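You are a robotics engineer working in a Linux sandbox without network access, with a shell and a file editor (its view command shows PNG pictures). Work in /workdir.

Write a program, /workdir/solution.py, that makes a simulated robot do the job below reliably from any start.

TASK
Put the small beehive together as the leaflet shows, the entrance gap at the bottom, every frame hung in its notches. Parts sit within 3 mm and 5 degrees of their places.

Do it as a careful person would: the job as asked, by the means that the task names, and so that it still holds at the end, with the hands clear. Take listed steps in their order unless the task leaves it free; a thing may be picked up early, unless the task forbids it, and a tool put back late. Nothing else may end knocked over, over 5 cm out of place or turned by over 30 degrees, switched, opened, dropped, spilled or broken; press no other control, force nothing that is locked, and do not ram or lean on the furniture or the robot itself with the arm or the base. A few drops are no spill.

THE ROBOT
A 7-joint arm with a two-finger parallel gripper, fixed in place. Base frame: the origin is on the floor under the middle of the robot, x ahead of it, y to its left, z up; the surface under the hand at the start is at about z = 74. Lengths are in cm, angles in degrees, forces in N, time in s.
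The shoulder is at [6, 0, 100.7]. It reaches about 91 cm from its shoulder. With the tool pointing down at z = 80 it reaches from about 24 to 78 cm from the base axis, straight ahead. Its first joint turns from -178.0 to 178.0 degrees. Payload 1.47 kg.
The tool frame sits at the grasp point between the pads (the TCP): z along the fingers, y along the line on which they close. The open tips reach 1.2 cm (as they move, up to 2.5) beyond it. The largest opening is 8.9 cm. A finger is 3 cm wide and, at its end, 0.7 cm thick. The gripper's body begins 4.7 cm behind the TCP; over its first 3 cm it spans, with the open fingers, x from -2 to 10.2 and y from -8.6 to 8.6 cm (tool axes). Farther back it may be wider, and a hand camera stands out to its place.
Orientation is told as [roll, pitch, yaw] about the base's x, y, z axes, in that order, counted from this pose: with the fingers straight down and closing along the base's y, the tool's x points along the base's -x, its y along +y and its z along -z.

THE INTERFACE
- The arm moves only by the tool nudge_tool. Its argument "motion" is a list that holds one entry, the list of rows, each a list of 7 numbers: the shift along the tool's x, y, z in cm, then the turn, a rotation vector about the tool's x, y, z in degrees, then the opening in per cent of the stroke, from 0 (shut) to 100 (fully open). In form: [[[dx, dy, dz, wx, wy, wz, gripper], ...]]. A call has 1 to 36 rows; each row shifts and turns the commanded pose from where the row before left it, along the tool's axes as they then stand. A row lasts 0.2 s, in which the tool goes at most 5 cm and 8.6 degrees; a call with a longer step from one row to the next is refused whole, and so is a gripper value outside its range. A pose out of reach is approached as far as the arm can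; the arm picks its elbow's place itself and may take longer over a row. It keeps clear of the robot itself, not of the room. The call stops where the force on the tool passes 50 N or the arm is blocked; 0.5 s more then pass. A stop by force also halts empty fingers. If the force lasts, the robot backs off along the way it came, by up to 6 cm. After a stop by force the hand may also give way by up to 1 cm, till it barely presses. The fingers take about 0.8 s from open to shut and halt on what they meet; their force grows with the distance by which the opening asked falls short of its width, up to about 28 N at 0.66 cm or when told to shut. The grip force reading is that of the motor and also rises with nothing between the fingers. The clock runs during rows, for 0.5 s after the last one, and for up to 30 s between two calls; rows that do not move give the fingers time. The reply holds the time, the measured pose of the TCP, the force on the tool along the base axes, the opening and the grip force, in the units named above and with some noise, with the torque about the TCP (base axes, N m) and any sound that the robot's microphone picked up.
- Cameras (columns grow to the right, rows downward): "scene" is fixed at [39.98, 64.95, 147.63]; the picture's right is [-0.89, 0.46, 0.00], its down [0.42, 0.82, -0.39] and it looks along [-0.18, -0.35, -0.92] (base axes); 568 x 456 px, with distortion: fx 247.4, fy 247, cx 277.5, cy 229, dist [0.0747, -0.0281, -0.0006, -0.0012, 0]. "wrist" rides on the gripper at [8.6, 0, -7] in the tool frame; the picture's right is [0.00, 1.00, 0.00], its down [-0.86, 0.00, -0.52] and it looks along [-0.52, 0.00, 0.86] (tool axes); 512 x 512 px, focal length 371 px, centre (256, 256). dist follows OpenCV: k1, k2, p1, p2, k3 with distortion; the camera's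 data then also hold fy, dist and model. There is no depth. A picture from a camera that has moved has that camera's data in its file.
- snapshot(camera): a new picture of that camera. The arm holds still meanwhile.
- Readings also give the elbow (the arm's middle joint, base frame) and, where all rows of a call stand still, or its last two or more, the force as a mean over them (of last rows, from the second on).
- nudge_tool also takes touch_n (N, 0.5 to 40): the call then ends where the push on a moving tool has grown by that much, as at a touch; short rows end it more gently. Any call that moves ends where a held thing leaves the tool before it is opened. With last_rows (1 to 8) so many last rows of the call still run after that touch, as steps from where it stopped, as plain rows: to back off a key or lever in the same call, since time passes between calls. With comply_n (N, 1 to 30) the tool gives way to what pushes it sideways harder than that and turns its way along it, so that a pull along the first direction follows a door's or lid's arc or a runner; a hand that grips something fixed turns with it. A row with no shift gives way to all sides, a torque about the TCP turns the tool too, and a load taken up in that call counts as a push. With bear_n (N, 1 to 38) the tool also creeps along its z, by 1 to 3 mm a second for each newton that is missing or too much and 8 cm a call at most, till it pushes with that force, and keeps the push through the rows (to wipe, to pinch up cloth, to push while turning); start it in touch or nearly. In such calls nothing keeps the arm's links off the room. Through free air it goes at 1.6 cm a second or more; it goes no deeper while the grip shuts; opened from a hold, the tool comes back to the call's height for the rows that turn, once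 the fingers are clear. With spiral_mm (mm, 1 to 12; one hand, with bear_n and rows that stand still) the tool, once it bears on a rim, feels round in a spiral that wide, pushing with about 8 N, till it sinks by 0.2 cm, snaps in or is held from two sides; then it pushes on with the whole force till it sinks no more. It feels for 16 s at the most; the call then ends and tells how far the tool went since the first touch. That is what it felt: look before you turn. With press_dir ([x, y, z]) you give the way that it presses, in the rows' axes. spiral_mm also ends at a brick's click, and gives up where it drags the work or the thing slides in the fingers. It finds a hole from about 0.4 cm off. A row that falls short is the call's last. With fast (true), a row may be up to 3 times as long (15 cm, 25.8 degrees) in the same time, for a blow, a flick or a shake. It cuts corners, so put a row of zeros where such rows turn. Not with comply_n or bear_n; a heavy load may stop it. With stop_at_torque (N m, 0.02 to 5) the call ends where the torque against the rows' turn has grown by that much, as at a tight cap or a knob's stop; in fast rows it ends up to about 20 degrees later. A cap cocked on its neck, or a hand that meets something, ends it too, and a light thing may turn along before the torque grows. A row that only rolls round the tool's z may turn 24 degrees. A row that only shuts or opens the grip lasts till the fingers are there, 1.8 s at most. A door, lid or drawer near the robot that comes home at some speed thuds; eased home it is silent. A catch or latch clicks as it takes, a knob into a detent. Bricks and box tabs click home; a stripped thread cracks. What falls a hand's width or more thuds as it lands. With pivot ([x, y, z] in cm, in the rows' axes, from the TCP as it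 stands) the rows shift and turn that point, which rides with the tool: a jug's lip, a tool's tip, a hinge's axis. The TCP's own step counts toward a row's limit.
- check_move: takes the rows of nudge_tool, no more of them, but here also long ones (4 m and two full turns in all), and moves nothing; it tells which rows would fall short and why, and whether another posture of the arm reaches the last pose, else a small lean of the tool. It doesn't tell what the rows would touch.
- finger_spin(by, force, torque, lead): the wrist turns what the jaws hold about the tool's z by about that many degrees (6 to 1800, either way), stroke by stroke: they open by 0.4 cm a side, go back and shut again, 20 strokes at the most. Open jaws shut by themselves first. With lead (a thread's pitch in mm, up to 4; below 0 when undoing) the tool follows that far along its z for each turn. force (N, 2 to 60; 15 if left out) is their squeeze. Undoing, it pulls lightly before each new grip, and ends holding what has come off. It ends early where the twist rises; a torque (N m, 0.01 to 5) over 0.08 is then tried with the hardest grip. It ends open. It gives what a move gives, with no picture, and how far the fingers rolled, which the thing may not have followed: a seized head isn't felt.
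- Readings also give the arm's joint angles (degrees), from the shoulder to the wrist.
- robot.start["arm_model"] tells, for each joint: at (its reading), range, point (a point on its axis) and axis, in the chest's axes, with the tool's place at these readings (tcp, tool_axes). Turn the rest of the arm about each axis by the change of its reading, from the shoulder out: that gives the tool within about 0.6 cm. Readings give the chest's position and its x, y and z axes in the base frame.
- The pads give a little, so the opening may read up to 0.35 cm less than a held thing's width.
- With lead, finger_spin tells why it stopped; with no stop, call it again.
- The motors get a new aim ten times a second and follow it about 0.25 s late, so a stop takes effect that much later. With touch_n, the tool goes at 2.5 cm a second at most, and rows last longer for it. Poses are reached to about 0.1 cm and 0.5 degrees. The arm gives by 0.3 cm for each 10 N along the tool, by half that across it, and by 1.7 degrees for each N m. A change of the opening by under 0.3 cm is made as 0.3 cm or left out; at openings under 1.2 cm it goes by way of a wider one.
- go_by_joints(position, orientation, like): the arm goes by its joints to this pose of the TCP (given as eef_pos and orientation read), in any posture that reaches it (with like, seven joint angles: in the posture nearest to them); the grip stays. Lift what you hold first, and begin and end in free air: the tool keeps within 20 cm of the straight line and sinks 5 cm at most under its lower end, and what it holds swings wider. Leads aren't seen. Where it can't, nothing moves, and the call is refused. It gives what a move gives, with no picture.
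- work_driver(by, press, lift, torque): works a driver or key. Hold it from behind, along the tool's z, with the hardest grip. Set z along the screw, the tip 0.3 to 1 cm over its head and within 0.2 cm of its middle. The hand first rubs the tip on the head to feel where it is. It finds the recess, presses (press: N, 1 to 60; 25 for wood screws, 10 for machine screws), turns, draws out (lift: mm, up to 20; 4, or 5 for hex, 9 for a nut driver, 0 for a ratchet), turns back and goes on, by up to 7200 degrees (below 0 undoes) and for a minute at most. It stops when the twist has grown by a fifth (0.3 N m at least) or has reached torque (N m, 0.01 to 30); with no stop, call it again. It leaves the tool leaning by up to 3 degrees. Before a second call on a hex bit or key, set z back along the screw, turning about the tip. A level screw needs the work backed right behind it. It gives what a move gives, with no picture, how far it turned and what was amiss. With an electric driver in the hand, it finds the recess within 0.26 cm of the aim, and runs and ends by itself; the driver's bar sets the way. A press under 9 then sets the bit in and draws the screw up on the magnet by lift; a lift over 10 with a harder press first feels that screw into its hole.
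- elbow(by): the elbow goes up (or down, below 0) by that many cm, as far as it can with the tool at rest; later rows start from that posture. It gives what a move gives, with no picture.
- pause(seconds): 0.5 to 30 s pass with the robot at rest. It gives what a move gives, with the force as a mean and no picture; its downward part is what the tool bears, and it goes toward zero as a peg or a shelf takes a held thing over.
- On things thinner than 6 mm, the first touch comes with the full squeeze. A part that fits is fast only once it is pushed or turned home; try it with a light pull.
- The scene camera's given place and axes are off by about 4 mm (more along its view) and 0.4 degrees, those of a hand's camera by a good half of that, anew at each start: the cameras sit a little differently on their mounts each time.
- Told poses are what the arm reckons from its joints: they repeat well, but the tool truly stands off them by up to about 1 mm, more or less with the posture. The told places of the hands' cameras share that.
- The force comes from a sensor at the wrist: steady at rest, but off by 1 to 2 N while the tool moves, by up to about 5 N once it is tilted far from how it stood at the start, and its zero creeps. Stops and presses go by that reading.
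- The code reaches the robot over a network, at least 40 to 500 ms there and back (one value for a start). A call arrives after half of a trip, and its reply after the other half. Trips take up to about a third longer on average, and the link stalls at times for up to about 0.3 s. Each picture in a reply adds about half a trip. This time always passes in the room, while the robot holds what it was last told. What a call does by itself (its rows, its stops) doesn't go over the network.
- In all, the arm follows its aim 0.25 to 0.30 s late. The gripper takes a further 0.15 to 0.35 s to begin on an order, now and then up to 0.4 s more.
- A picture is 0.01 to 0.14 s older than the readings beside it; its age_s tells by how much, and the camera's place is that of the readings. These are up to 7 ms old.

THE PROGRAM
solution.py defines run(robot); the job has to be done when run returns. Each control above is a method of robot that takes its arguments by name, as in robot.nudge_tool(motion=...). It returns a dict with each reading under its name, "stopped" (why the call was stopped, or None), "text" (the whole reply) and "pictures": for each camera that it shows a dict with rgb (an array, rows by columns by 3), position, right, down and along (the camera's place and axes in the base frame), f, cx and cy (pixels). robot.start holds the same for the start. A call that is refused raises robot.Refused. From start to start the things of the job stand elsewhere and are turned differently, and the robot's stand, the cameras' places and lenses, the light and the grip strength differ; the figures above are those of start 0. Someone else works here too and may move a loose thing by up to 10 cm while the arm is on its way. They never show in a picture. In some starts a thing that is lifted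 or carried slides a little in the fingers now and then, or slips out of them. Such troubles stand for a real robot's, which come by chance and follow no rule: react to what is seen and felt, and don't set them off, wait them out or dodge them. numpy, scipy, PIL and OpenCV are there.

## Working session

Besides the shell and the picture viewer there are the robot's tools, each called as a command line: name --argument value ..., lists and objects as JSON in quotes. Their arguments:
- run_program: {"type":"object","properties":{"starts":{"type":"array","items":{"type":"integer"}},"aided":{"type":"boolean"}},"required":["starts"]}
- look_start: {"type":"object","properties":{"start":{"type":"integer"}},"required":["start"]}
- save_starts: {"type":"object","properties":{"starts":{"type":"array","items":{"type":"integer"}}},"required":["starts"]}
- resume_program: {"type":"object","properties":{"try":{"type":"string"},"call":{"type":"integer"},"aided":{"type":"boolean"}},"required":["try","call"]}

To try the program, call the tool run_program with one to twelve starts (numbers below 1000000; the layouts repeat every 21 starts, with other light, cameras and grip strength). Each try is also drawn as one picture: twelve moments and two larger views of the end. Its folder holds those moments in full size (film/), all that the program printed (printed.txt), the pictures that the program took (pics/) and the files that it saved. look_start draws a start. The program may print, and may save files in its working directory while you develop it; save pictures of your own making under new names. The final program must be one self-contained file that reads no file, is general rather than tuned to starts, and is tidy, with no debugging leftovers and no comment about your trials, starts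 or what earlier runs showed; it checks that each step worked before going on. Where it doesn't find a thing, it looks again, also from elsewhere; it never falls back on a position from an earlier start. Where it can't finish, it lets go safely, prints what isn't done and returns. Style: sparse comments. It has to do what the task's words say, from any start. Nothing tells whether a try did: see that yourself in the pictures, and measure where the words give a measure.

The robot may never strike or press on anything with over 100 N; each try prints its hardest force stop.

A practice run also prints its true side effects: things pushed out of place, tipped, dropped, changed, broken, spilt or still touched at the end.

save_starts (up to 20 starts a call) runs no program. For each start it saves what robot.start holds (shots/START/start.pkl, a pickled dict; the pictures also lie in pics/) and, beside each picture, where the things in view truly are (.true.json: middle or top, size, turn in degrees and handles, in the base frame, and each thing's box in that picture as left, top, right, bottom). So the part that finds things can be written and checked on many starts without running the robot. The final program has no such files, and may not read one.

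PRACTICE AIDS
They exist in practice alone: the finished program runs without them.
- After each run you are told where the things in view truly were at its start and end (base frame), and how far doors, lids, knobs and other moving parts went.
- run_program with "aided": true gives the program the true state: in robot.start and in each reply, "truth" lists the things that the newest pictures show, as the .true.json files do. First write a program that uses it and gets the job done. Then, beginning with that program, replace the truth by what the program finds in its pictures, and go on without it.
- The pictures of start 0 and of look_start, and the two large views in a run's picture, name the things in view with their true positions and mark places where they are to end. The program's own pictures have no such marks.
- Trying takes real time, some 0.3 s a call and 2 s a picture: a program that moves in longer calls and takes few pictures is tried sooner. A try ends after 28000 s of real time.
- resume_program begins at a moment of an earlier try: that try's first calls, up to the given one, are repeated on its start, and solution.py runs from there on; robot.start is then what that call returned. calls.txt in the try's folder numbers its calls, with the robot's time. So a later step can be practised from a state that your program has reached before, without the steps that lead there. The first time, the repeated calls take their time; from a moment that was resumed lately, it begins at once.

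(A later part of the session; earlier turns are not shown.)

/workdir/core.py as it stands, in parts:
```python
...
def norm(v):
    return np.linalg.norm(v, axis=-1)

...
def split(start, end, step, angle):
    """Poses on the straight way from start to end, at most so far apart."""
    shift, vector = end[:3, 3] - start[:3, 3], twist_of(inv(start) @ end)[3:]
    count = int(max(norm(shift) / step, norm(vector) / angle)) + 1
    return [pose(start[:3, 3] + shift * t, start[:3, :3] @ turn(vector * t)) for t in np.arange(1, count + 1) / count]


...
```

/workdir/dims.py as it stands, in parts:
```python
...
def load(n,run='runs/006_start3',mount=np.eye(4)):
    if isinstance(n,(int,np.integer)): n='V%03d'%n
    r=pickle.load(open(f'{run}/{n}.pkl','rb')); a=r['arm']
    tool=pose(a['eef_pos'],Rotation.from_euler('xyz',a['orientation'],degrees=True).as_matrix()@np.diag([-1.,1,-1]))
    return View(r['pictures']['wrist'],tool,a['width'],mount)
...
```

```bash
cd /workdir && cat > chk.py <<'EOF'
import sys, glob, json, numpy as np, cv2
run = sys.argv[1]
fs = sorted(glob.glob(f'runs/{run}/pics/*_wrist.png'))
lo, hi = (int(a) for a in sys.argv[2].split('-')) if len(sys.argv) > 2 else (0, 9999)
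size = int(sys.argv[3]) if len(sys.argv) > 3 else 110
cols = int(sys.argv[4]) if len(sys.argv) > 4 else 14
tiles = []
for f in fs:
    n = int(f.split('/')[-1][:3])
    if lo <= n <= hi:
        im = cv2.resize(cv2.imread(f), (size, size), interpolation=cv2.INTER_AREA)
        cv2.rectangle(im, (0, 0), (32, 14), (0, 0, 0), -1)
        cv2.putText(im, str(n), (1, 11), cv2.FONT_HERSHEY_SIMPLEX, 0.42, (255, 255, 255), 1, cv2.LINE_AA)
        tiles.append(im)
while len(tiles) % cols: tiles.append(np.zeros_like(tiles[0]))
cv2.imwrite('v/chk.png', np.vstack([np.hstack(tiles[i:i+cols]) for i in range(0, len(tiles), cols)]))
EOF
python chk.py 039_start61 85-999; sed -n 400,700p src/70_job.py | grep -v '^ *LOG('
```

```text
        if not -0.5 < arm.width - grip.bar.thickness < 0.3:
            arm.fingers(grip.opening)
            raise Trouble(f'the fingers missed the {thing.kind}')
        self.held, self.bar, self.taken_at = thing, grip.bar, (arm.aim, thing.T)
        self.grip = grip.tool @ step_of(twist_of(inv(thing.T @ grip.tool) @ arm.tool) * [1, 0, 1, 0, 1, 0])
        self.confirm_grip(plain=tilt_of(thing.T) < 1 and not spare)
        if not arm.rise(lift, step=1.0) or not self.holds():
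            raise Trouble(f'the {thing.kind} did not come up')
        return choice

    def release(self):
        arm, thing = self.arm, self.held
        if thing.kind in TRAYS:
            arm.rise(0.15)
        thing.T, self.held = arm.tool @ inv(self.grip), None
        arm.fingers(self.bar.thickness + self.bar.parting)
        arm.move(pose(way_out(thing, Grip(self.bar, self.grip, 0.0))) @ arm.aim, step=0.6)

    def line_up(self, step, views):
        if step.kind not in LIDS:
            self.measure_hive(self.the(step.supports[0]), views)

    def bring(self, step, yaw):
        """Carries the held thing to just over its fit; returns a view of the hive from on the way."""
        arm = self.arm
        self.hover(self.goal(step, yaw) @ self.grip, step.lift + 2.5)
        view = self.view()
        self.line_up(step, [view])
        arm.move(lifted(self.goal(step, yaw), step.lift) @ self.grip, step=1.5, angle=4)
        if not arm.move(lifted(self.goal(step, yaw), step.fit + 0.7) @ self.grip, step=0.5, touch_n=5):
            raise Trouble(f'the {self.held.kind} caught on its way down')
        return view

    def lower(self, goal):
        """Lowers the held thing till it bears; tells how far it then is over its place."""
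        arm, thing = self.arm, self.held
        arm.rise(goal[2, 3] - 0.9 - (arm.tool @ inv(self.grip))[2, 3], step=0.12, touch_n=9)
        self.view()
        miss = twist_of(inv(goal) @ thing.T)
        return miss[2] if norm(miss[3:5]) < 2.5 else max(miss[2], 1.1)

    def seat(self, step, yaw, views):
        arm, thing = self.arm, self.held
        mating = UP * (thing.shape.high[2] - 0.7 if thing.kind in FRAMES else 0)
        home = self.bar.drop + (0 if thing.kind == 'bung' else 0.35 if thing.kind in TRAYS else 0.05)
        for attempt, nudge in enumerate(NUDGES):
            self.line_up(step, views + [self.view()])
            goal, views, hanging = self.goal(step, yaw), [], self.grip
            self.settle(lifted(goal @ flat(*nudge), step.fit + 0.5) @ self.grip, apply(inv(self.grip), mating))
            height = self.lower(goal)
            if thing.kind in SKIRTED and height > 0.7 and attempt > 1:
                arm.feel_round()
                height = self.lower(goal)
            if thing.kind not in FRAMES and home < height < step.fit - 0.3:
                height = self.lower(goal)
            if height < home:
                return self.release()
            arm.rise(goal[2, 3] + step.fit + 0.7 - thing.T[2, 3], step=0.4)
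            self.grip = hanging
        raise Trouble(f'the {thing.kind} does not go down')

    def tap(self, z, force):
        """Presses down with shut fingers and tells how far over z they came to rest."""
        arm = self.arm
        arm.fingers(0)
        tips = hand_points(0)[0]
        arm.rise(z - 0.45 - force / 24 - apply(arm.aim, tips)[:, 2].min(), step=0.15, touch_n=force)
        height = apply(arm.tool, tips)[:, 2].min() - z
        arm.rise(2, step=1.0)
        return height

    def check(self, step, thing, yaw):
        """Makes sure that the thing is at its place: small ones by touch, the rest by sight."""
        arm, thing.T = self.arm, self.goal(step, yaw)
        if thing.kind == 'bung':
            arm.move(pointing(top_of(thing), 4.5, to_polar(arm.aim)[3]))
        if thing.kind in (*FRAMES, 'bung'):
            for force in (6, 16, 26, 38) if thing.kind == 'bung' else (6,):
                if not 0.22 <= (height := self.tap(height_of(thing), force)) < 0.5:
                    break
            good, thing.T = abs(height) < 0.22, lifted(thing.T, max(height, 0))
        else:
            self.back_off(9)
            views = [self.view()]
            if step.kind in SMALL:
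                self.line_up(step, views)
            thing.T = self.goal(step, yaw)
            good = self.measure(thing, views) and self.sits_right(thing, step)
        if not good:
            raise Trouble(f'the {thing.kind} is not at its place')
        thing.T, thing.placed, self.lost = levelled(thing.T, TABLE + step.seat[2]), step, None

    def back_off(self, height):
        self.arm.opening = max(self.arm.opening, 4.0)
        self.arm.move(from_polar(within_reach(to_polar(self.arm.aim), self.arm.aim[2, 3] + height)))

    def put_down(self, tool, T):
        """Sets the held thing down at T, with the tool at this pose."""
        arm, thing = self.arm, self.held
        if norm(arm.aim[:3, 3] - tool[:3, 3]) > 0.5:
            self.hover(tool, CLEARANCE)
            self.view()
            tool = T @ self.grip
            if arm.move(lifted(tool, 1.5), step=0.5, touch_n=5):
                self.settle(lifted(tool, 1), np.zeros(3))
                arm.rise(-1.4, step=0.15, touch_n=4)
            if not self.holds():
                raise Trouble(f'the {thing.kind} slipped out')
            self.lost = None
        self.release()
        thing.T = T

    def move_aside(self, thing, step):
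        """Moves the thing to a spot where it can be gripped better for this step; False if there is none."""
        later, goals, others = self.scene_at(step), self.goals(step), self.others(thing)
        spare = tilt_of(thing.T) > 10 or not ways_to_take(thing, CLEARANCE, others)
        spots = better_spots(thing, spare, self.table, others, later,
                             lambda spot: choose_grip(spot, goals, step.lift, later, most=3.0)[1])
        if not spots:
            return False
        spot = spots[self.take(thing, spots, CLEARANCE, spare)]
        self.put_down(spot @ self.grip, spot)
        return True

    def shove(self, thing):
        """Slides a thing that the fingers can't get round into the open, with their tips on top of it."""
        arm, (tool, shift) = self.arm, choose_shove(thing, self.table, self.things)
        if tool is None:
            raise Trouble(f'there is no room to take the {thing.kind}')
        arm.opening, self.lost = 0, thing
        self.hover(tool, 6)
        arm.move(lifted(tool, 1))
        arm.rise(-1.6, step=0.15, touch_n=4)
        arm.slide(shift, 14 if thing.kind in LARGE else 4)
        arm.rise(3, step=1.0)
        thing.T = pose(0.8 * shift) @ thing.T

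    def drag_nearer(self, thing):
        """Pulls the thing by its handle; False if that would not bring it nearer."""
        arm, centre = self.arm, thing.T[:3, 3]
        _, hook, pull = choose_hook(thing, self.things)
        if hook is None or tilt_of(thing.T) > 20 or radius(centre + pull) > radius(centre) - 3:
            return False
        hook, pull = self.approach(thing, lambda: choose_hook(thing, self.things))
        self.reach_down(thing, hook)
        start = arm.tool[:3, 3]
        arm.move(pose(pull) @ arm.aim, step=0.5, touch_n=20)
        way = arm.tool[:3, 3] - start
        arm.move(pose(3 * UP - pull / norm(pull)) @ arm.aim, step=1.0)
        thing.T = pose(way * [0.8, 0.8, 0]) @ thing.T
        self.search(thing)
        return True

    def fetch(self, thing, step):
        """Brings a thing that can't be gripped firmly where it lies to a better spot."""
        for _ in range(6):
            grip = choose_grip(thing, self.goals(step), step.lift, self.things)[1]
            if grip and grip.firm:
                break
            if not (thing.kind == 'roof' and self.drag_nearer(thing)) and not self.move_aside(thing, step):
                if grip:
                    break
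                self.shove(thing)
                raise Trouble(f'there was no room to take the {thing.kind}')
            thing = self.pick(step)
        return thing

    def make_room(self, step):
        """Moves aside what the hand couldn't get at well once the box of this step is on."""
        for later in {other.kind: other for other in STEPS[-2:STEPS.index(step):-1]}.values():
            scene, goals = self.scene_at(later), self.goals(later)
            for thing in self.loose(later.kind):
                now = choose_grip(thing, goals, later.lift, [other for other in scene if not other.placed])[0]
                if choose_grip(thing, goals, later.lift, scene)[0] > now + 5:
                    self.move_aside(thing, later)

    def recover(self):
        """Gets the hand empty and clear again."""
        arm = self.arm
        arm.rest()
        if self.holds():
            self.put_down(*self.taken_at)
        elif self.held:
            self.held.T = arm.tool @ inv(self.grip)
            self.held.T, self.held = fallen(self.held, self.others(self.held)), None
        arm.rise(4, step=1.0)

    def pick(self, step):
        """The thing to use for this step: one that lies on the hive already, one that fell, or else the handiest."""
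        if not self.loose(step.kind):
            self.sweeps += 1
            self.find_missing(self.sweep_table(5 * self.sweeps % 14), WORKSPACE, step.kind)
            for thing in self.loose(step.kind):
                self.search(thing)
        if not self.loose(step.kind):
            raise Trouble(f'no {step.kind} was found')
        goals = self.goals(step)
        return min(self.loose(step.kind), key=lambda thing: (
            not self.on_hive(thing), tilt_of(thing.T) < 3, choose_grip(thing, goals, step.lift, self.things)[0]))

    def fit_in(self, step):
        if step.kind.endswith('box'):
            self.make_room(step)
        thing = self.pick(step)
        step = self.step_for(thing) if self.on_hive(thing) else step
        yaw, miss = self.off_goal(thing, step)
        if norm(miss[:2]) < 1.5 and norm(miss[3:]) < 16 and miss[2] < step.fit + 0.7:
            self.take(thing, {yaw: self.goal(step, yaw)}, step.fit + 0.9 - miss[2])
            self.seat(step, yaw, [])
        else:
            thing = self.fetch(thing, step)
            yaw = self.take(thing, self.goals(step), step.lift)
            self.seat(step, yaw, [self.bring(step, yaw)])
        self.check(step, thing, yaw)
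        for coming in self.steps_left()[:1]:
            if coming.kind in LIDS:
                self.back_off(10)
                self.measure_hive(self.the(coming.supports[0]), [self.view()])

    def build(self):
        troubles, troubled, hive_in_doubt = collections.Counter(), False, False
        while steps := self.steps_left():
            try:
                if troubled:
                    self.recover()
                    troubled = False
                elif self.table is None:
                    self.survey()
                elif self.lost:
                    self.search(self.lost)
                elif hive_in_doubt:
                    self.inspect()
                    hive_in_doubt = False
                else:
                    self.fit_in(steps[0])
            except Trouble as trouble:
                troubles[steps[0]] += 1
                if troubles[steps[0]] > 8:
                    raise
                print(f'Looking again, since {trouble}.')
                troubled = True
                hive_in_doubt |= self.table is not None and norm((self.arm.tool - self.the('floor').T)[:2, 3]) < 22

    def let_go(self):
        """Puts back what the hand holds, or else lowers it where it is, and leaves."""
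        arm = self.arm
        with contextlib.suppress(Trouble):
            self.recover()
        if self.holds():
            arm.rise(TABLE - (arm.tool @ inv(self.grip))[2, 3], step=0.4, touch_n=5)
            self.release()
        self.back_off(10)
```

View /workdir/v/chk.png

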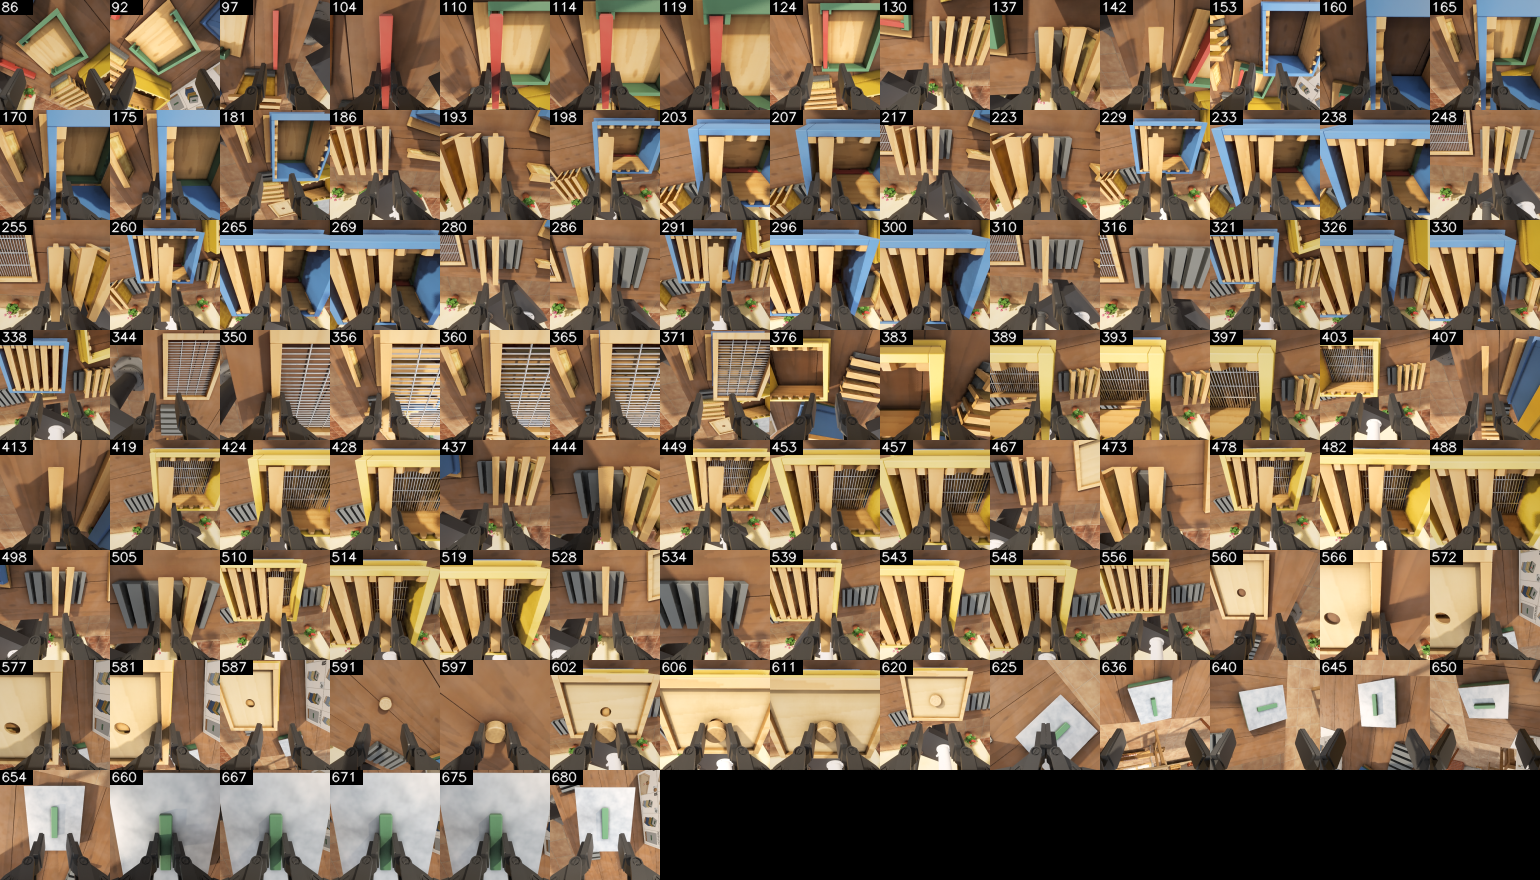

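```bash
cd /workdir && cat > chk2.py <<'EOF'
import sys, glob, json, numpy as np, cv2
H = {61:(47.4,35.6),62:(60.8,-18.5),63:(52.4,35.4),64:(48.9,42.8),65:(53.9,-10.9),66:(48.1,-11.7),67:(50.9,37.8),68:(58.3,-16.3),69:(50.4,33.2),70:(51.7,33.1),71:(60.4,-7.0),72:(52.7,25.2)}
def cams(s):
    out = []
    for f in sorted(glob.glob(f'runs/039_start{s}/pics/*_wrist.json')):
        d = json.load(open(f)); p, a, r, dn = (np.array(d[k]) for k in ('position','along','right','down'))
        z = 0.86*a - 0.52*dn; x = -0.52*a - 0.86*dn
        tcp = p - 8.6*x + 7*z
        out.append((int(f.split('/')[-1][:3]), tcp, f[:-5]+'.png'))
    return out
if __name__ == '__main__':
    for s, h in H.items():
        c = cams(s); near = [np.hypot(*(t[:2]-h)) < 10.5 for _, t, _ in c]
        last = [(c[i][0], round(c[i][1][2])) for i in range(len(c)) if near[i] and (i+1 == len(c) or not near[i+1]) and c[i][0] > 95]
        print(s, len(last), last)
EOF
python chk2.py
```

```text
61 17 [(124, 90), (181, 100), (207, 90), (238, 89), (269, 89), (300, 89), (338, 102), (371, 101), (403, 108), (428, 97), (457, 97), (488, 96), (519, 97), (556, 110), (587, 109), (620, 112), (680, 113)]
62 17 [(128, 90), (161, 100), (190, 90), (223, 89), (253, 89), (284, 89), (323, 102), (355, 101), (388, 108), (413, 97), (443, 97), (473, 97), (503, 97), (541, 110), (572, 109), (608, 112), (690, 113)]
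63 17 [(127, 91), (159, 101), (187, 90), (220, 89), (250, 89), (282, 89), (323, 102), (355, 102), (385, 108), (410, 97), (439, 97), (469, 97), (500, 97), (537, 110), (568, 109), (603, 112), (694, 114)]
64 18 [(97, 94), (129, 90), (164, 100), (190, 90), (225, 89), (260, 89), (293, 89), (333, 102), (365, 101), (396, 108), (422, 97), (453, 97), (483, 97), (515, 97), (555, 110), (587, 109), (623, 112), (678, 113)]
65 18 [(125, 90), (158, 101), (185, 90), (218, 89), (251, 89), (283, 90), (324, 102), (357, 101), (389, 108), (415, 97), (448, 97), (478, 97), (508, 97), (549, 110), (582, 109), (617, 112), (701, 119), (731, 113)]
66 17 [(126, 90), (159, 100), (186, 90), (220, 89), (254, 89), (286, 89), (326, 102), (359, 101), (389, 108), (414, 97), (444, 97), (475, 97), (506, 97), (543, 110), (608, 109), (643, 112), (704, 113)]
67 18 [(127, 90), (183, 100), (216, 100), (243, 90), (273, 89), (305, 89), (336, 89), (374, 102), (407, 101), (436, 108), (461, 97), (490, 97), (523, 97), (553, 97), (591, 110), (626, 109), (660, 112), (720, 113)]
68 17 [(125, 90), (159, 100), (186, 90), (219, 89), (251, 89), (283, 89), (324, 102), (357, 101), (388, 108), (413, 97), (443, 97), (473, 97), (503, 97), (542, 110), (574, 109), (609, 112), (702, 113)]
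69 17 [(129, 90), (188, 100), (216, 90), (249, 89), (280, 90), (312, 89), (352, 102), (385, 102), (414, 108), (440, 97), (471, 97), (500, 97), (531, 97), (570, 110), (604, 109), (641, 112), (721, 114)]
70 17 [(127, 90), (184, 100), (209, 90), (243, 89), (277, 89), (311, 89), (350, 102), (383, 102), (414, 108), (440, 97), (471, 97), (500, 97), (531, 97), (570, 110), (600, 109), (633, 112), (754, 113)]
71 17 [(127, 90), (159, 100), (186, 90), (218, 89), (251, 89), (282, 89), (321, 102), (353, 101), (385, 108), (410, 97), (442, 97), (473, 97), (505, 97), (544, 110), (575, 109), (611, 112), (673, 113)]
72 17 [(124, 90), (182, 100), (208, 90), (239, 89), (271, 89), (303, 89), (343, 102), (376, 101), (407, 108), (433, 97), (464, 97), (493, 97), (528, 97), (601, 110), (636, 109), (671, 112), (755, 113)]
```

```bash
cd /workdir && cat > chk3.py <<'EOF'
import cv2, numpy as np
P = {61:(124,338,371,556,620),62:(128,323,355,541,608),63:(127,323,355,537,603),64:(129,333,365,555,623),65:(125,324,357,549,617),66:(126,326,359,543,643),
     67:(127,374,407,591,660),68:(125,324,357,542,609),69:(129,352,385,570,641),70:(127,350,383,570,633),71:(127,321,353,544,611),72:(124,343,376,601,671)}
def tile(s, n):
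    im = cv2.resize(cv2.imread(f'runs/039_start{s}/pics/{n:03d}_wrist.png')[:400], (294, 230), interpolation=cv2.INTER_AREA)
    cv2.rectangle(im, (0, 0), (70, 16), (0, 0, 0), -1)
    cv2.putText(im, f'{s}/{n}', (1, 13), cv2.FONT_HERSHEY_SIMPLEX, 0.5, (255, 255, 255), 1, cv2.LINE_AA)
    return im
S = list(P)
for name, ss in (('v/c1.png', S[:6]), ('v/c2.png', S[6:])):
    cv2.imwrite(name, np.vstack([np.hstack([tile(s, n) for n in P[s]]) for s in ss]))
EOF
python chk3.py
```

```text
(no output)
```

View /workdir/v/c1.png

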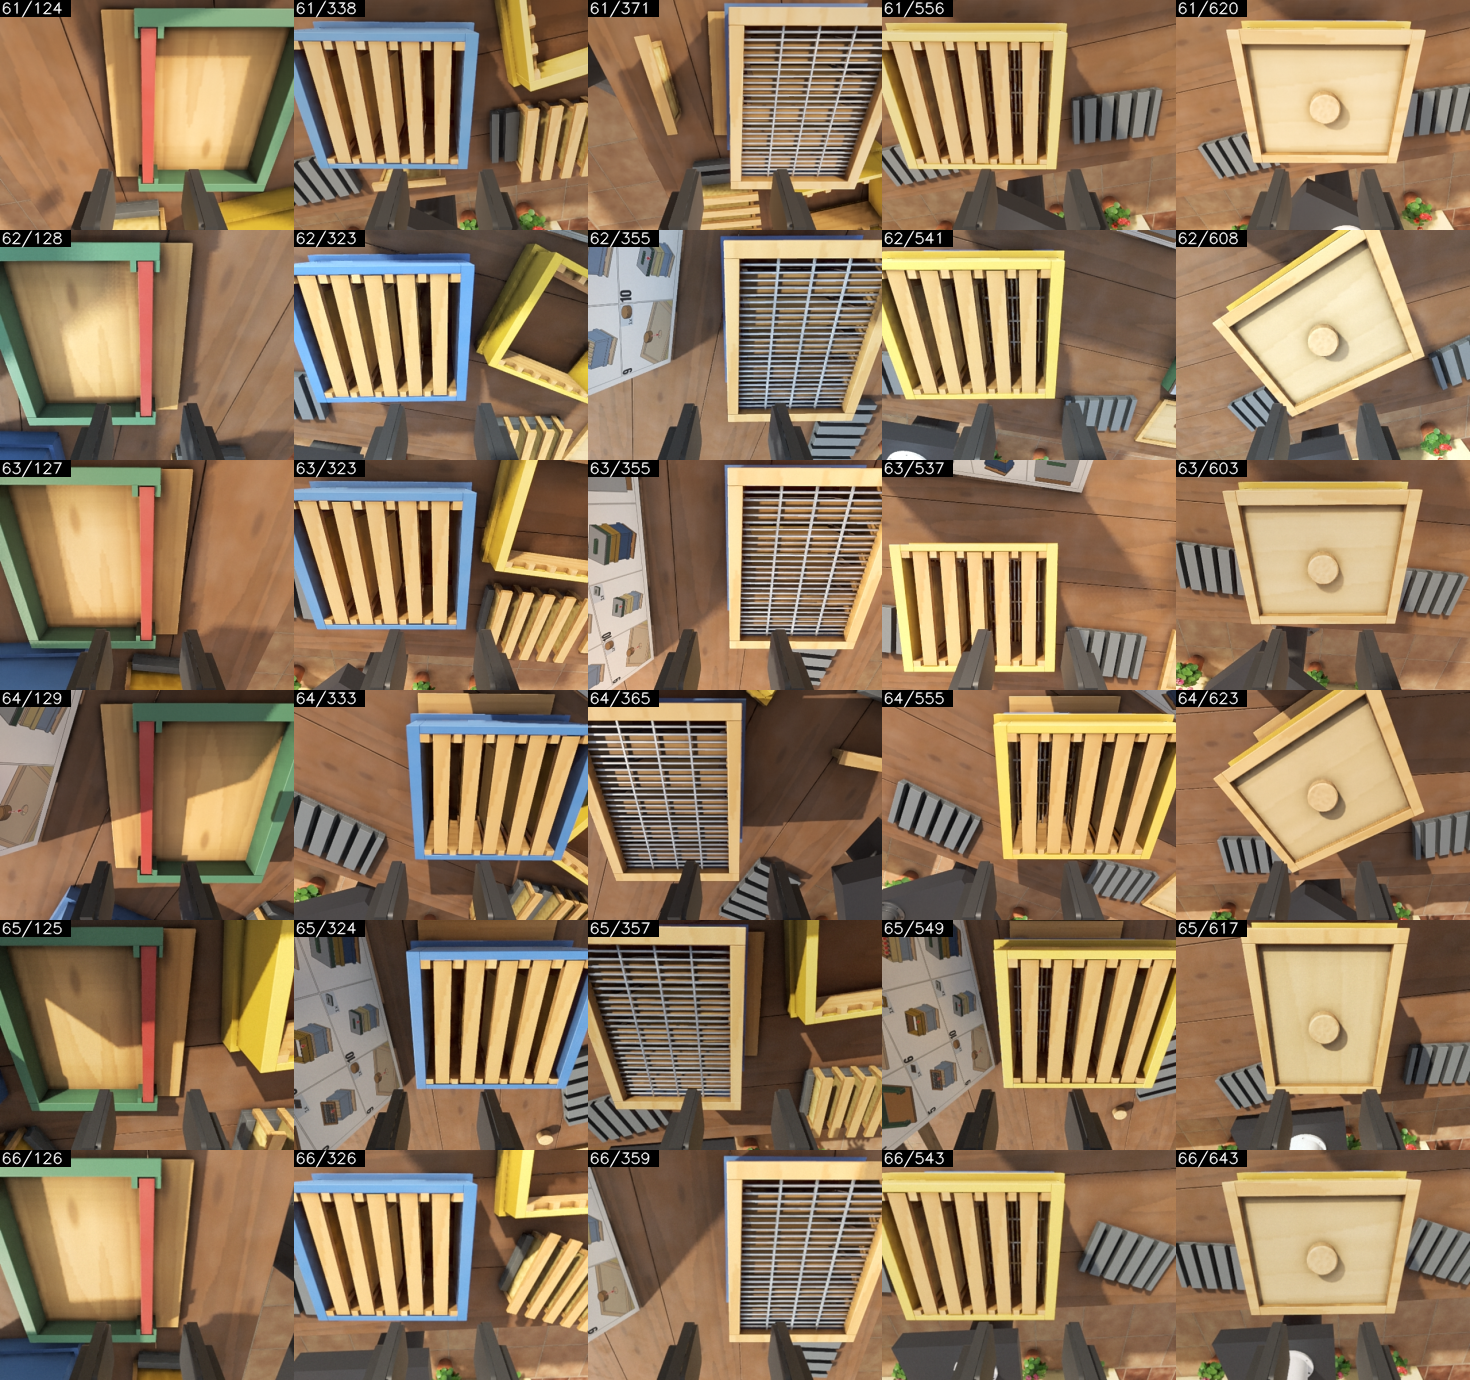

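View /workdir/v/c2.png

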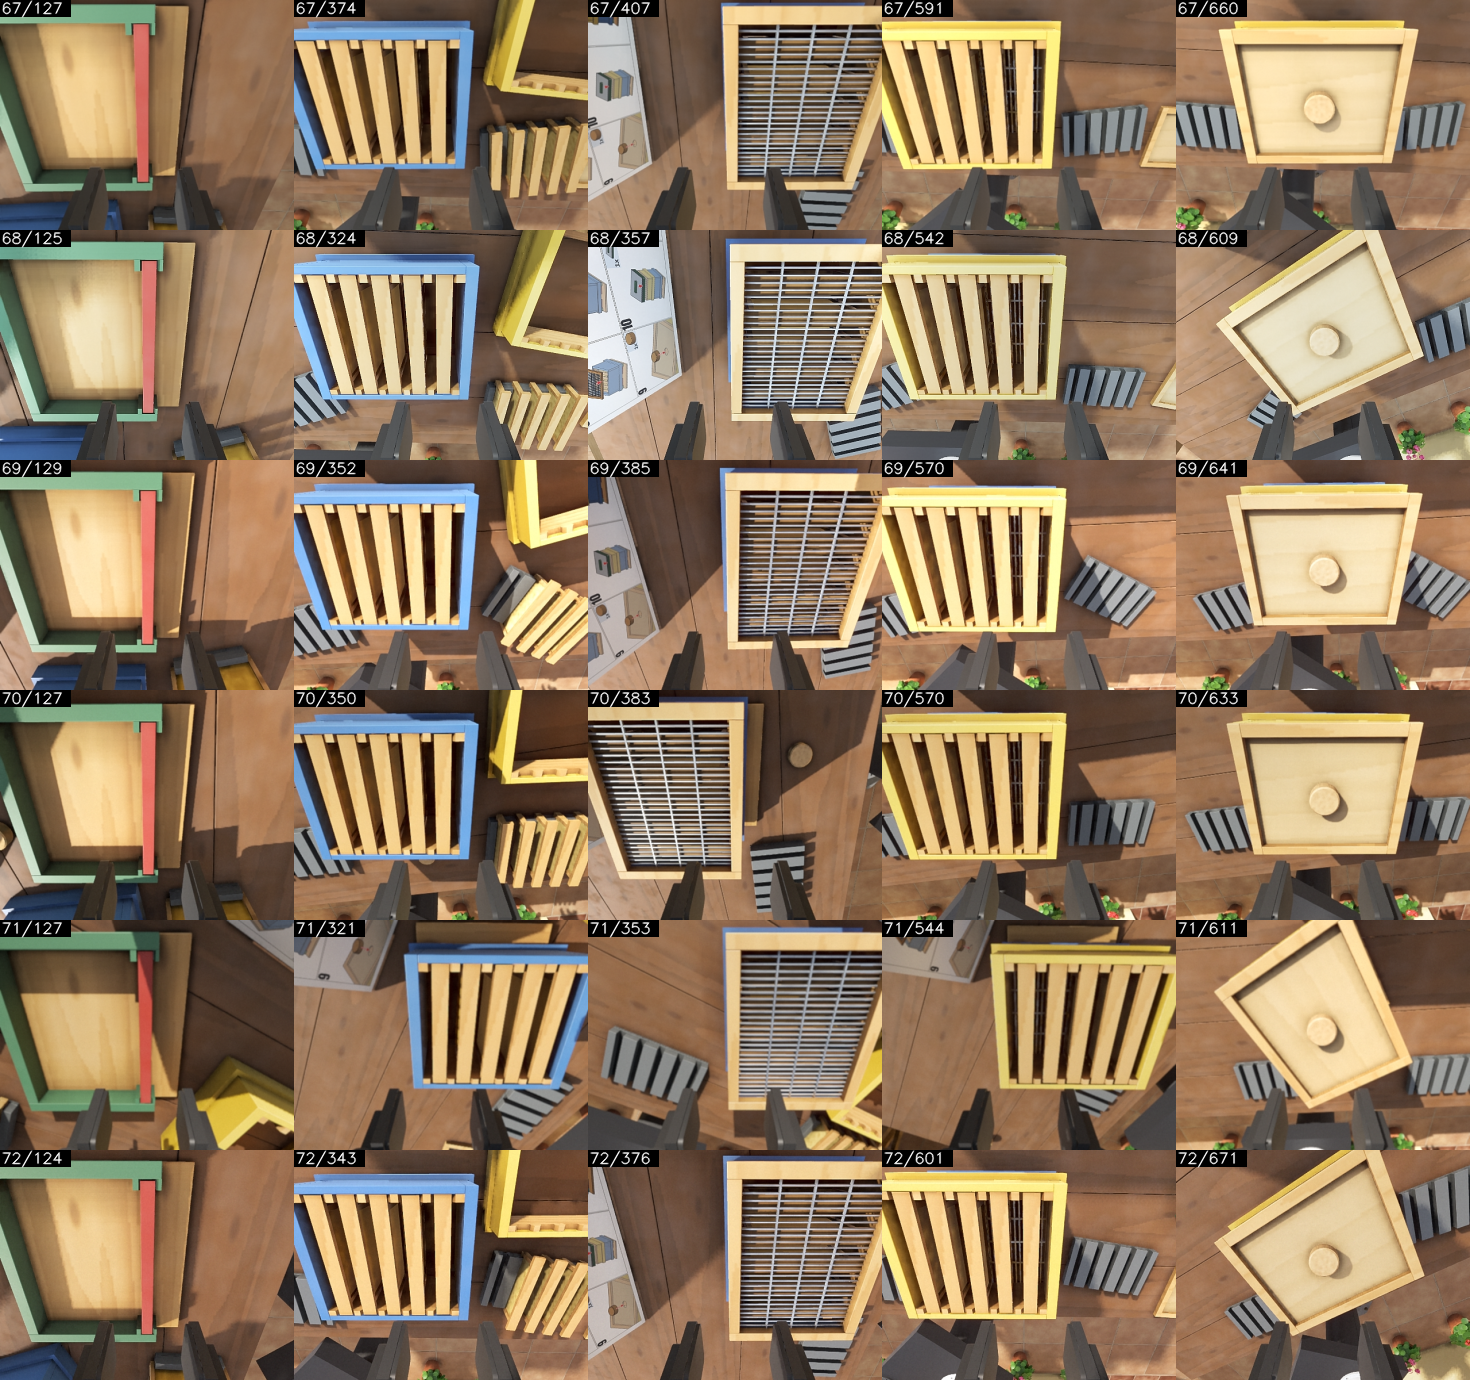

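```bash
cd /workdir && cat > chk4.py <<'EOF'
import cv2, numpy as np, glob
R = [(65,620,735),(66,543,600),(67,127,216),(70,636,760),(72,528,590)]
rows=[]
for s,lo,hi in R:
    tiles=[]
    for f in sorted(glob.glob(f'runs/039_start{s}/pics/*_wrist.png')):
        n=int(f.split('/')[-1][:3])
        if lo<=n<=hi:
            im=cv2.resize(cv2.imread(f),(138,138),interpolation=cv2.INTER_AREA)
            cv2.rectangle(im,(0,0),(58,14),(0,0,0),-1)
            cv2.putText(im,f'{s}/{n}',(1,11),cv2.FONT_HERSHEY_SIMPLEX,0.42,(255,255,255),1,cv2.LINE_AA)
            tiles.append(im)
    while len(tiles)%11: tiles.append(np.zeros_like(tiles[0]))
    rows+=[np.hstack(tiles[i:i+11]) for i in range(0,len(tiles),11)]
cv2.imwrite('v/c3.png',np.vstack(rows))
EOF
python chk4.py
```

```text
(no output)
```

View /workdir/v/c3.png

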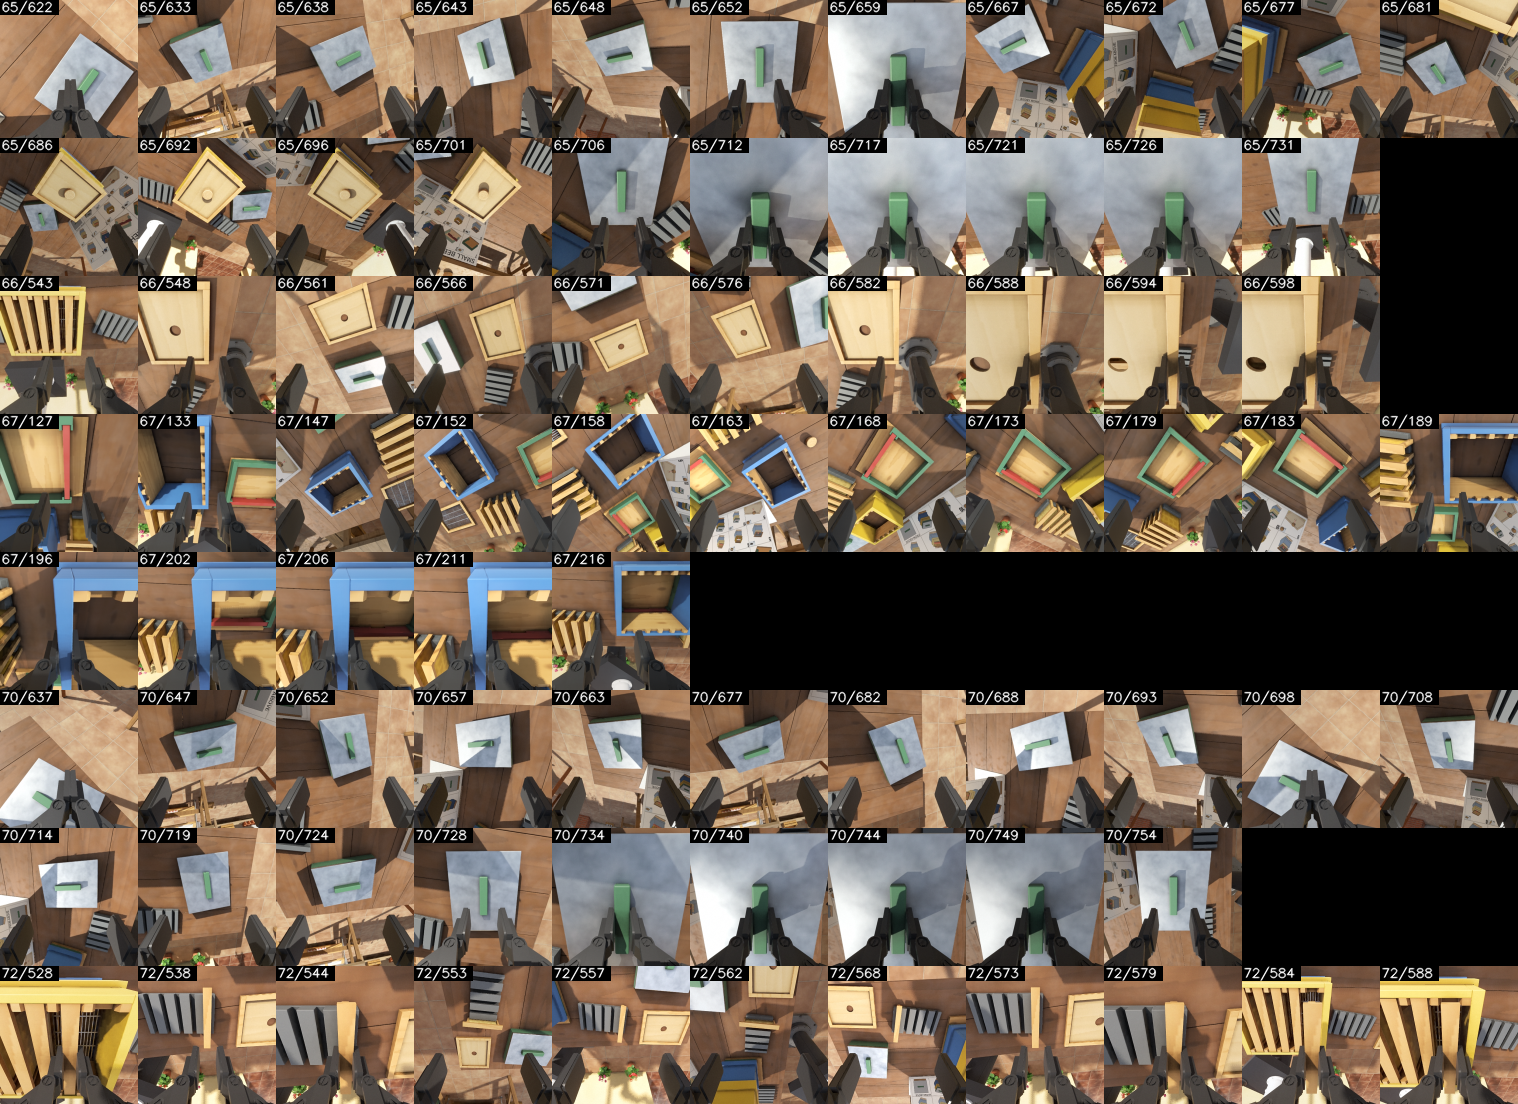

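```bash
cd /workdir && grep -n "'floor'" src/20_shapes.py | head; sed -n '/^def floor/,/^def /p' src/20_shapes.py | head -30; grep -n "LOG(" src/70_job.py | head -40; ls runs/034_start49 | head; python - <<'EOF'
import json,glob
f=sorted(glob.glob('/workdir/shots/3/**/*.true.json',recursive=True))[0]
d=json.load(open(f)); print(str(d)[:700])
EOF
```

```text
81:    'floor': hive_floor(),
200:        LOG('mount', twist_of(self.arm.mount).round(3).tolist())
207:            LOG('measure', thing.kind, 'hidden', found.count)
215:        LOG('measure', thing.kind, 'sup %.2f weak %.2f n %d col %.2f' % (found.support, found.weakest, found.count, colour), twist_of(inv(thing.T) @ found.T).round(2).tolist(), found.T[:3, 3].round(2).tolist())
260:                LOG('inspect accepts', thing.kind, self.off_goal(thing, step)[1].round(2).tolist())
271:                    LOG('inspect rejects', thing.kind, self.off_goal(thing, thing.placed)[1].round(2).tolist())
281:        LOG('   fit_held', spread, bool(ranges), found.count, '%.2f/%.2f' % (found.support, found.weakest), twist_of(inv(view.tool @ pads) @ found.T @ self.grip @ pads).round(2).tolist())
290:        LOG('grip', self.held.kind, found.count, '%.2f/%.2f' % (found.support, found.weakest), twist_of(inv(view.tool @ pose((0, 0, 1.9))) @ found.T @ self.grip @ pose((0, 0, 1.9))).round(2).tolist())
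300:        LOG('confirm', thing.kind, found.count, '%.2f/%.2f' % (found.support, found.weakest), twist_of(inv(view.tool) @ found.T @ self.grip).round(2).tolist())
320:        LOG('   look_round', twist_of(error).round(2).tolist())
363:        LOG('   settle', [float(round(t[0], 1)) for t in tried], (apply(T, point) - apply(arm.tool, point)).round(2).tolist(), twist_of(inv(arm.tool) @ T)[3:].round(1).tolist())
371:            LOG('plan', thing.kind, round(_, 1), grip.bar.depth, grip.bar.thickness, twist_of(grip.tool @ pose(rot=DOWN)).round(1).tolist(), to_polar(thing.T @ grip.tool).round().tolist())
390:        LOG('   down', round(arm.tool[2, 3] - T[2, 3], 2), arm.stopped)
439:        LOG('touch', miss.round(2).tolist())
470:        LOG('tap', round(height, 2), '' if abs(height) < 0.22 else 'BAD')
490:            LOG('check', thing.kind, self.off_goal(thing, step)[1].round(2).tolist(), 'ok' if good else 'BAD')
521:        LOG('aside', thing.kind, len(spots), [T[2, :3].round(1).tolist() for T in spots.values()][:1])
554:        LOG('drag', way.round(2).tolist())
588:            LOG('DROPPED', self.held.kind, arm.tool[:3, 3].round(1))
607:        LOG('=====', step.kind, step.seat)
643:                LOG('TROUBLE', trouble)
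V000.pkl
V001.pkl
V002.pkl
V003.pkl
V004.pkl
V005.pkl
V006.pkl
V007.pkl
V008.pkl
V009.pkl
{'time_s': 0.0, 'things': [{'name': 'hive floor', 'centre': [46.5, -11.7, 76.0], 'size': [18.4, 18.0, 4.0], 'yaw': -93.0, 'tilt': 0, 'foot_top_z': [74.0, 78.0], 'box': [300, 200, 367, 254]}, {'name': 'entrance block', 'centre': [32.3, -16.3, 75.4], 'size': [15.8, 1.2, 2.7], 'yaw': -103.0, 'tilt': 0, 'foot_top_z': [74.0, 76.7], 'box': [351, 231, 390, 252]}, {'name': 'brood box', 'centre': [59.5, 9.5, 79.6], 'size': [19.7, 16.3, 11.2], 'yaw': -90.0, 'tilt': 0, 'foot_top_z': [74.0, 85.2], 'box': [235, 193, 303, 261]}, {'name': 'deep frame', 'centre': [40.3, 18.8, 79.2], 'size': [1.6, 13.5, 9.2], 'yaw': -96.0, 'tilt': 0, 'foot_top_z': [74.6, 83.8], 'box': [270, 247, 299, 293]}, {'name': 'deep fr
```

```bash
cd /workdir && grep -n -i "check\|placed" runs/034_start49/log.txt | head -40; sed -n 1,140p src/20_shapes.py
```

```text
147:check entrance block [0.0, 0.04, -0.0, 0.0, -0.0, -0.12] ok
228:check brood box [0.01, 0.03, -0.03, -0.01, -0.12, 0.13] ok
524:check excluder [-0.0, 0.04, -0.03, 0.02, -0.06, -0.1] ok
575:check honey box [-0.03, -0.03, -0.03, 0.03, 0.13, -0.27] ok
871:check crown board [-0.04, -0.03, -0.01, -0.01, 0.05, 0.03] ok
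1063:check roof [0.05, 0.07, -0.04, -0.06, -0.04, 0.07] ok
# ---------------------------------------------------------------- the things, as unions of painted solids

NONE, WOOD, GREEN, RED, BLUE, YELLOW, WHITE, MESH, OTHER, HAND = range(10)


class Shape:
    """Boxes are (x0, x1, y0, y1, z0, z1, paint), discs round the z axis (radius, z0, z1, paint)."""

    def __init__(self, boxes=(), discs=(), spacing=0.3, least=0):
        table = np.array([*boxes, *((-r, r, -r, r, *rest) for r, *rest in discs)], float)
        self.lo, self.hi, self.paint = table[:, 0:6:2], table[:, 1:6:2], table[:, 6].astype(int)
        self.round = np.arange(len(table)) >= len(boxes)
        self.low, self.high = self.lo.min(0), self.hi.max(0)
        self.middle = (self.low + self.high) / 2
        self.corners = np.array(list(itertools.product(*zip(self.low, self.high))))
        keys = {}
        self.face = np.array([[keys.setdefault((k, round(row[k], 2), row[6]), len(keys)) for k in range(6)]
                              for row in table])
        edges = [(np.zeros((0, 3)),) * 2]
        for k in np.flatnonzero(~self.round & (self.paint < MESH)):
            edges += self._straight(k, spacing, least)
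        for r, bottom, top, _ in discs:
            angles = np.linspace(0, 2 * np.pi, int(12 * r / spacing), endpoint=False)
            out = np.column_stack([np.cos(angles), np.sin(angles), 0 * angles])
            edges += [(r * out + z * UP, np.cross(UP, out)) for z in (bottom, top)]
        self.points, self.tangents = (np.vstack(part) for part in zip(*edges))

    def paint_at(self, points):
        inside = ((points[:, None] > self.lo) & (points[:, None] < self.hi)).all(2)
        inside &= ~self.round | (norm(points[:, None, :2]) < self.hi[:, 0])
        return np.where(inside.any(1), self.paint[inside.argmax(1)], NONE)

    def _straight(self, index, spacing, least):
        lo, hi, paint, eye = self.lo[index], self.hi[index], self.paint[index], np.eye(3)
        for k, s, t in itertools.product(range(3), (-1, 1), (-1, 1)):
            a, b = s * eye[(k + 1) % 3], t * eye[(k + 2) % 3]
            count = max(int((hi[k] - lo[k] - 0.1) / spacing), least * (k < 2))
            along = (np.arange(count) - (count - 1) / 2) * min(spacing, (hi[k] - lo[k]) / (count + 1))
            p = (lo + hi) / 2 + (a + b) * (hi - lo) / 2 + along[:, None] * eye[k]
            left, right, corner = (self.paint_at(p + 0.02 * d) for d in (a - b, b - a, a + b))
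            convex = (left == NONE) & (right == NONE)
            seam = ((left == NONE) & (right > paint)) | ((right == NONE) & (left > paint))
            keep = (convex | seam) & (corner == NONE)
            yield p[keep], np.tile(eye[k], (keep.sum(), 1))


def mirrored(x0, x1, y0, y1, z0, z1, paint):
    xs, ys = {(x0, x1), (-x1, -x0)}, {(y0, y1), (-y1, -y0)}
    return [(*x, *y, z0, z1, paint) for x in sorted(xs) for y in sorted(ys)]


def ring(x, y, wall_x, wall_y, z0, z1, paint):
    return (mirrored(x - wall_x, x, -y, y, z0, z1, paint)
            + mirrored(wall_x - x, x - wall_x, y - wall_y, y, z0, z1, paint))


def hive_floor():
    boxes = [(-9.2, 9.2, -10.5, 7.5, 0, 1.2, WOOD), (-8, 8, 6.3, 7.5, 1.2, 4, GREEN)]
    boxes += mirrored(8, 9.2, -7.5, 7.5, 1.2, 4, GREEN)
    for x in ((-8, -7.2), (7.2, 8)):
        boxes += [(*x, -7.5, -7.1, 1.2, 4, GREEN), (*x, -5.67, -5.2, 1.2, 4, GREEN)]
    return Shape(boxes)


def hive_box(skirt, top, paint):
    boxes = ring(9.2, 7.5, 1.2, 0.7, skirt, top, paint)
    boxes += ring(9.85, 8.15, 0.47, 0.47, 0, skirt, paint) + ring(9.85, 8.15, 0.65, 0.65, skirt, skirt + 1.2, paint)
    boxes += mirrored(-8, 8, 6.1, 6.8, skirt, top - 0.93, WOOD)
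    for x0, x1 in ((0.9, 2.1), (3.9, 5.1), (6.9, 8)):
        boxes += mirrored(x0, x1, 6.1, 6.8, top - 0.93, top - 0.1, WOOD)
    return Shape(boxes)


def comb_frame(top):
    return Shape([(-0.8, 0.8, -6.75, 6.75, top - 0.7, top, WOOD), (-0.5, 0.5, -5.1, 5.1, 0, 0.6, WOOD),
                  (-0.3, 0.3, -5.1, 5.1, 0.6, top - 0.7, OTHER)]
                 + mirrored(-0.5, 0.5, 5.1, 5.7, 0, top - 0.7, WOOD), least=12)


SHAPES = {
    'floor': hive_floor(),
    'entrance block': Shape([(-7.9, 7.9, -0.6, 0.6, 0.8, 2.7, RED)] + mirrored(1.8, 7.9, -0.6, 0.6, 0, 0.8, RED),
                            least=10),
    'brood box': hive_box(1.2, 11.2, BLUE),
    'honey box': hive_box(2.0, 8.5, YELLOW),
    'deep frame': comb_frame(9.2),
    'shallow frame': comb_frame(5.7),
    'excluder': Shape(ring(9.2, 7.5, 1.2, 1.2, 0, 1.1, WOOD) + [(-8, 8, -6.3, 6.3, 0, 0.3, MESH)]),
    'crown board': Shape(ring(9.2, 7.5, 1.2, 1.2, 0, 1.1, WOOD) + [(-8, 8, -6.3, 6.3, 0, 0.4, WOOD)],
                         [(1.2, 0, 0.41, OTHER)]),
    'bung': Shape(discs=[(1.65, 0.4, 1.87, WOOD), (1.1, 0, 0.4, WOOD)], spacing=0.2),
    'roof': Shape(ring(9.85, 8.15, 0.47, 0.47, 0, 2.0, GREEN) + ring(9.85, 8.15, 1.85, 1.85, 2.0, 3.9, GREEN)
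                  + [(-9.85, 9.85, -8.15, 8.15, 3.9, 4.2, WHITE), (-4.5, 4.5, -0.8, 0.8, 4.2, 6.0, GREEN)]),
    'leaflet': Shape([(-21, 21, 0, 30, -0.3, 0, WHITE)], spacing=0.6),
    'rack': Shape([(-2.7, 2.7, -5.2, 5.2, 0, 2.4, OTHER)]),
}
FRAMES = ('deep frame', 'shallow frame')
SLIM = (*FRAMES, 'entrance block')
TRAYS = ('excluder', 'crown board')
LIDS = (*TRAYS, 'roof')
SKIRTED = ('brood box', 'honey box', 'roof')


def tip_reach(width):
    return np.sqrt(5.5 ** 2 - (width / 2 - 0.9) ** 2) - 3.0


def finger_boxes(width):
    """The fingers with their links, in the tool frame, at this opening."""
    half, tip = width / 2, tip_reach(width)
    steps = ((1.65, 0.7, 0, 0.72), (1.65, 1.35, 0.72, 3.5), (1.9, 2.1, 3.5, 4.6), (1.9, 3.4, 4.6, 7.3))
    return [box for x, thick, near, far in steps
            for box in mirrored(-x, x, half, half + thick, tip - far, tip - near, HAND)]
```

```bash
cd /workdir && cat > t35.py <<'EOF'
import re, glob, ast, numpy as np
E = {61:((46.1,34.7,-57),(47.4,35.6),(47.4,35.6),(47.5,35.7)),62:((59.4,-18.9,-76),(60.8,-18.5),(60.8,-18.5),(60.8,-18.4)),
63:((51.5,34.2,-40),(52.4,35.4),(52.4,35.5),(52.4,35.6)),64:((49.3,44.2,161),(48.9,42.8),(49.0,42.9),(48.9,43.0)),
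65:((53.8,-12.5,-7),(53.9,-10.9),(53.9,-10.9),(53.9,-10.9)),66:((46.6,-11.7,-93),(48.1,-11.7),(48.1,-11.7),(48.1,-11.6)),
67:(None,(50.9,37.8),(50.9,37.9),(51.0,37.9)),68:((56.7,-16.4,-88),(58.3,-16.3),(58.3,-16.2),(58.4,-16.3)),
69:(None,(50.4,33.2),(50.4,33.2),(50.5,33.2)),70:((50.5,32.2,-53),(51.7,33.1),(51.7,33.2),(51.7,33.3)),
71:((61.1,-8.3,27),(60.4,-7.0),(60.4,-7.0),(60.4,-6.9)),72:((51.7,24.1,-44),(52.7,25.2),(52.6,25.2),(52.6,25.3))}
print('true offsets, cm: brood-floor, honey-brood, roof-honey | roof-floor')
for s,(f,b,h,r) in E.items():
    b,h,r=map(np.array,(b,h,r)); n=np.linalg.norm
    c=None if f is None else np.array(f[:2])+1.5*np.array([-np.sin(np.radians(f[2])),np.cos(np.radians(f[2]))])
    print(s, '  -  ' if c is None else '%.2f '%n(b-c), '%.2f %.2f'%(n(h-b),n(r-h)), '|', '-' if c is None else '%.2f'%n(r-c))
print('as seen by the program in run 034 (radial, tangential)')
acc={}
for d in sorted(glob.glob('runs/034_start*')):
    last={}
    for line in open(d+'/log.txt'):
        m=re.match(r'measure (.*?) sup .*\] (\[.*\])',line)
        if m: last[m[1]]=np.array(ast.literal_eval(m[2]))[:2]
        m=re.match(r'check (brood box|excluder|honey box|crown board|roof) .* ok',line)
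        if m:
            sup={'brood box':'floor','excluder':'brood box','honey box':'excluder','crown board':'honey box','roof':'crown board'}[m[1]]
            p=last[m[1]]; v=p-last[sup]; u=p/np.linalg.norm(p)
            acc.setdefault(m[1],[]).append((v@u, u[0]*v[1]-u[1]*v[0]))
for k,v in acc.items(): print(k,len(v),np.mean(v,0).round(3),np.std(v,0).round(3))
EOF
python t35.py
```

```text
true offsets, cm: brood-floor, honey-brood, roof-honey | roof-floor
61 0.09  0.00 0.14 | 0.23
62 0.07  0.00 0.10 | 0.15
63 0.08  0.10 0.10 | 0.26
64 0.09  0.14 0.14 | 0.24
65 0.14  0.00 0.00 | 0.14
66 0.08  0.00 0.10 | 0.18
67   -   0.10 0.10 | -
68 0.11  0.10 0.14 | 0.21
69   -   0.00 0.10 | -
70 0.00  0.10 0.10 | 0.20
71 0.04  0.00 0.10 | 0.07
72 0.05  0.10 0.10 | 0.19
as seen by the program in run 034 (radial, tangential)
brood box 12 [ 0.044 -0.005] [0.054 0.033]
excluder 12 [0.022 0.021] [0.038 0.032]
honey box 12 [ 0.014 -0.024] [0.065 0.07 ]
crown board 12 [ 0.016 -0.016] [0.04  0.033]
roof 12 [ 0.041 -0.   ] [0.053 0.03 ]
```

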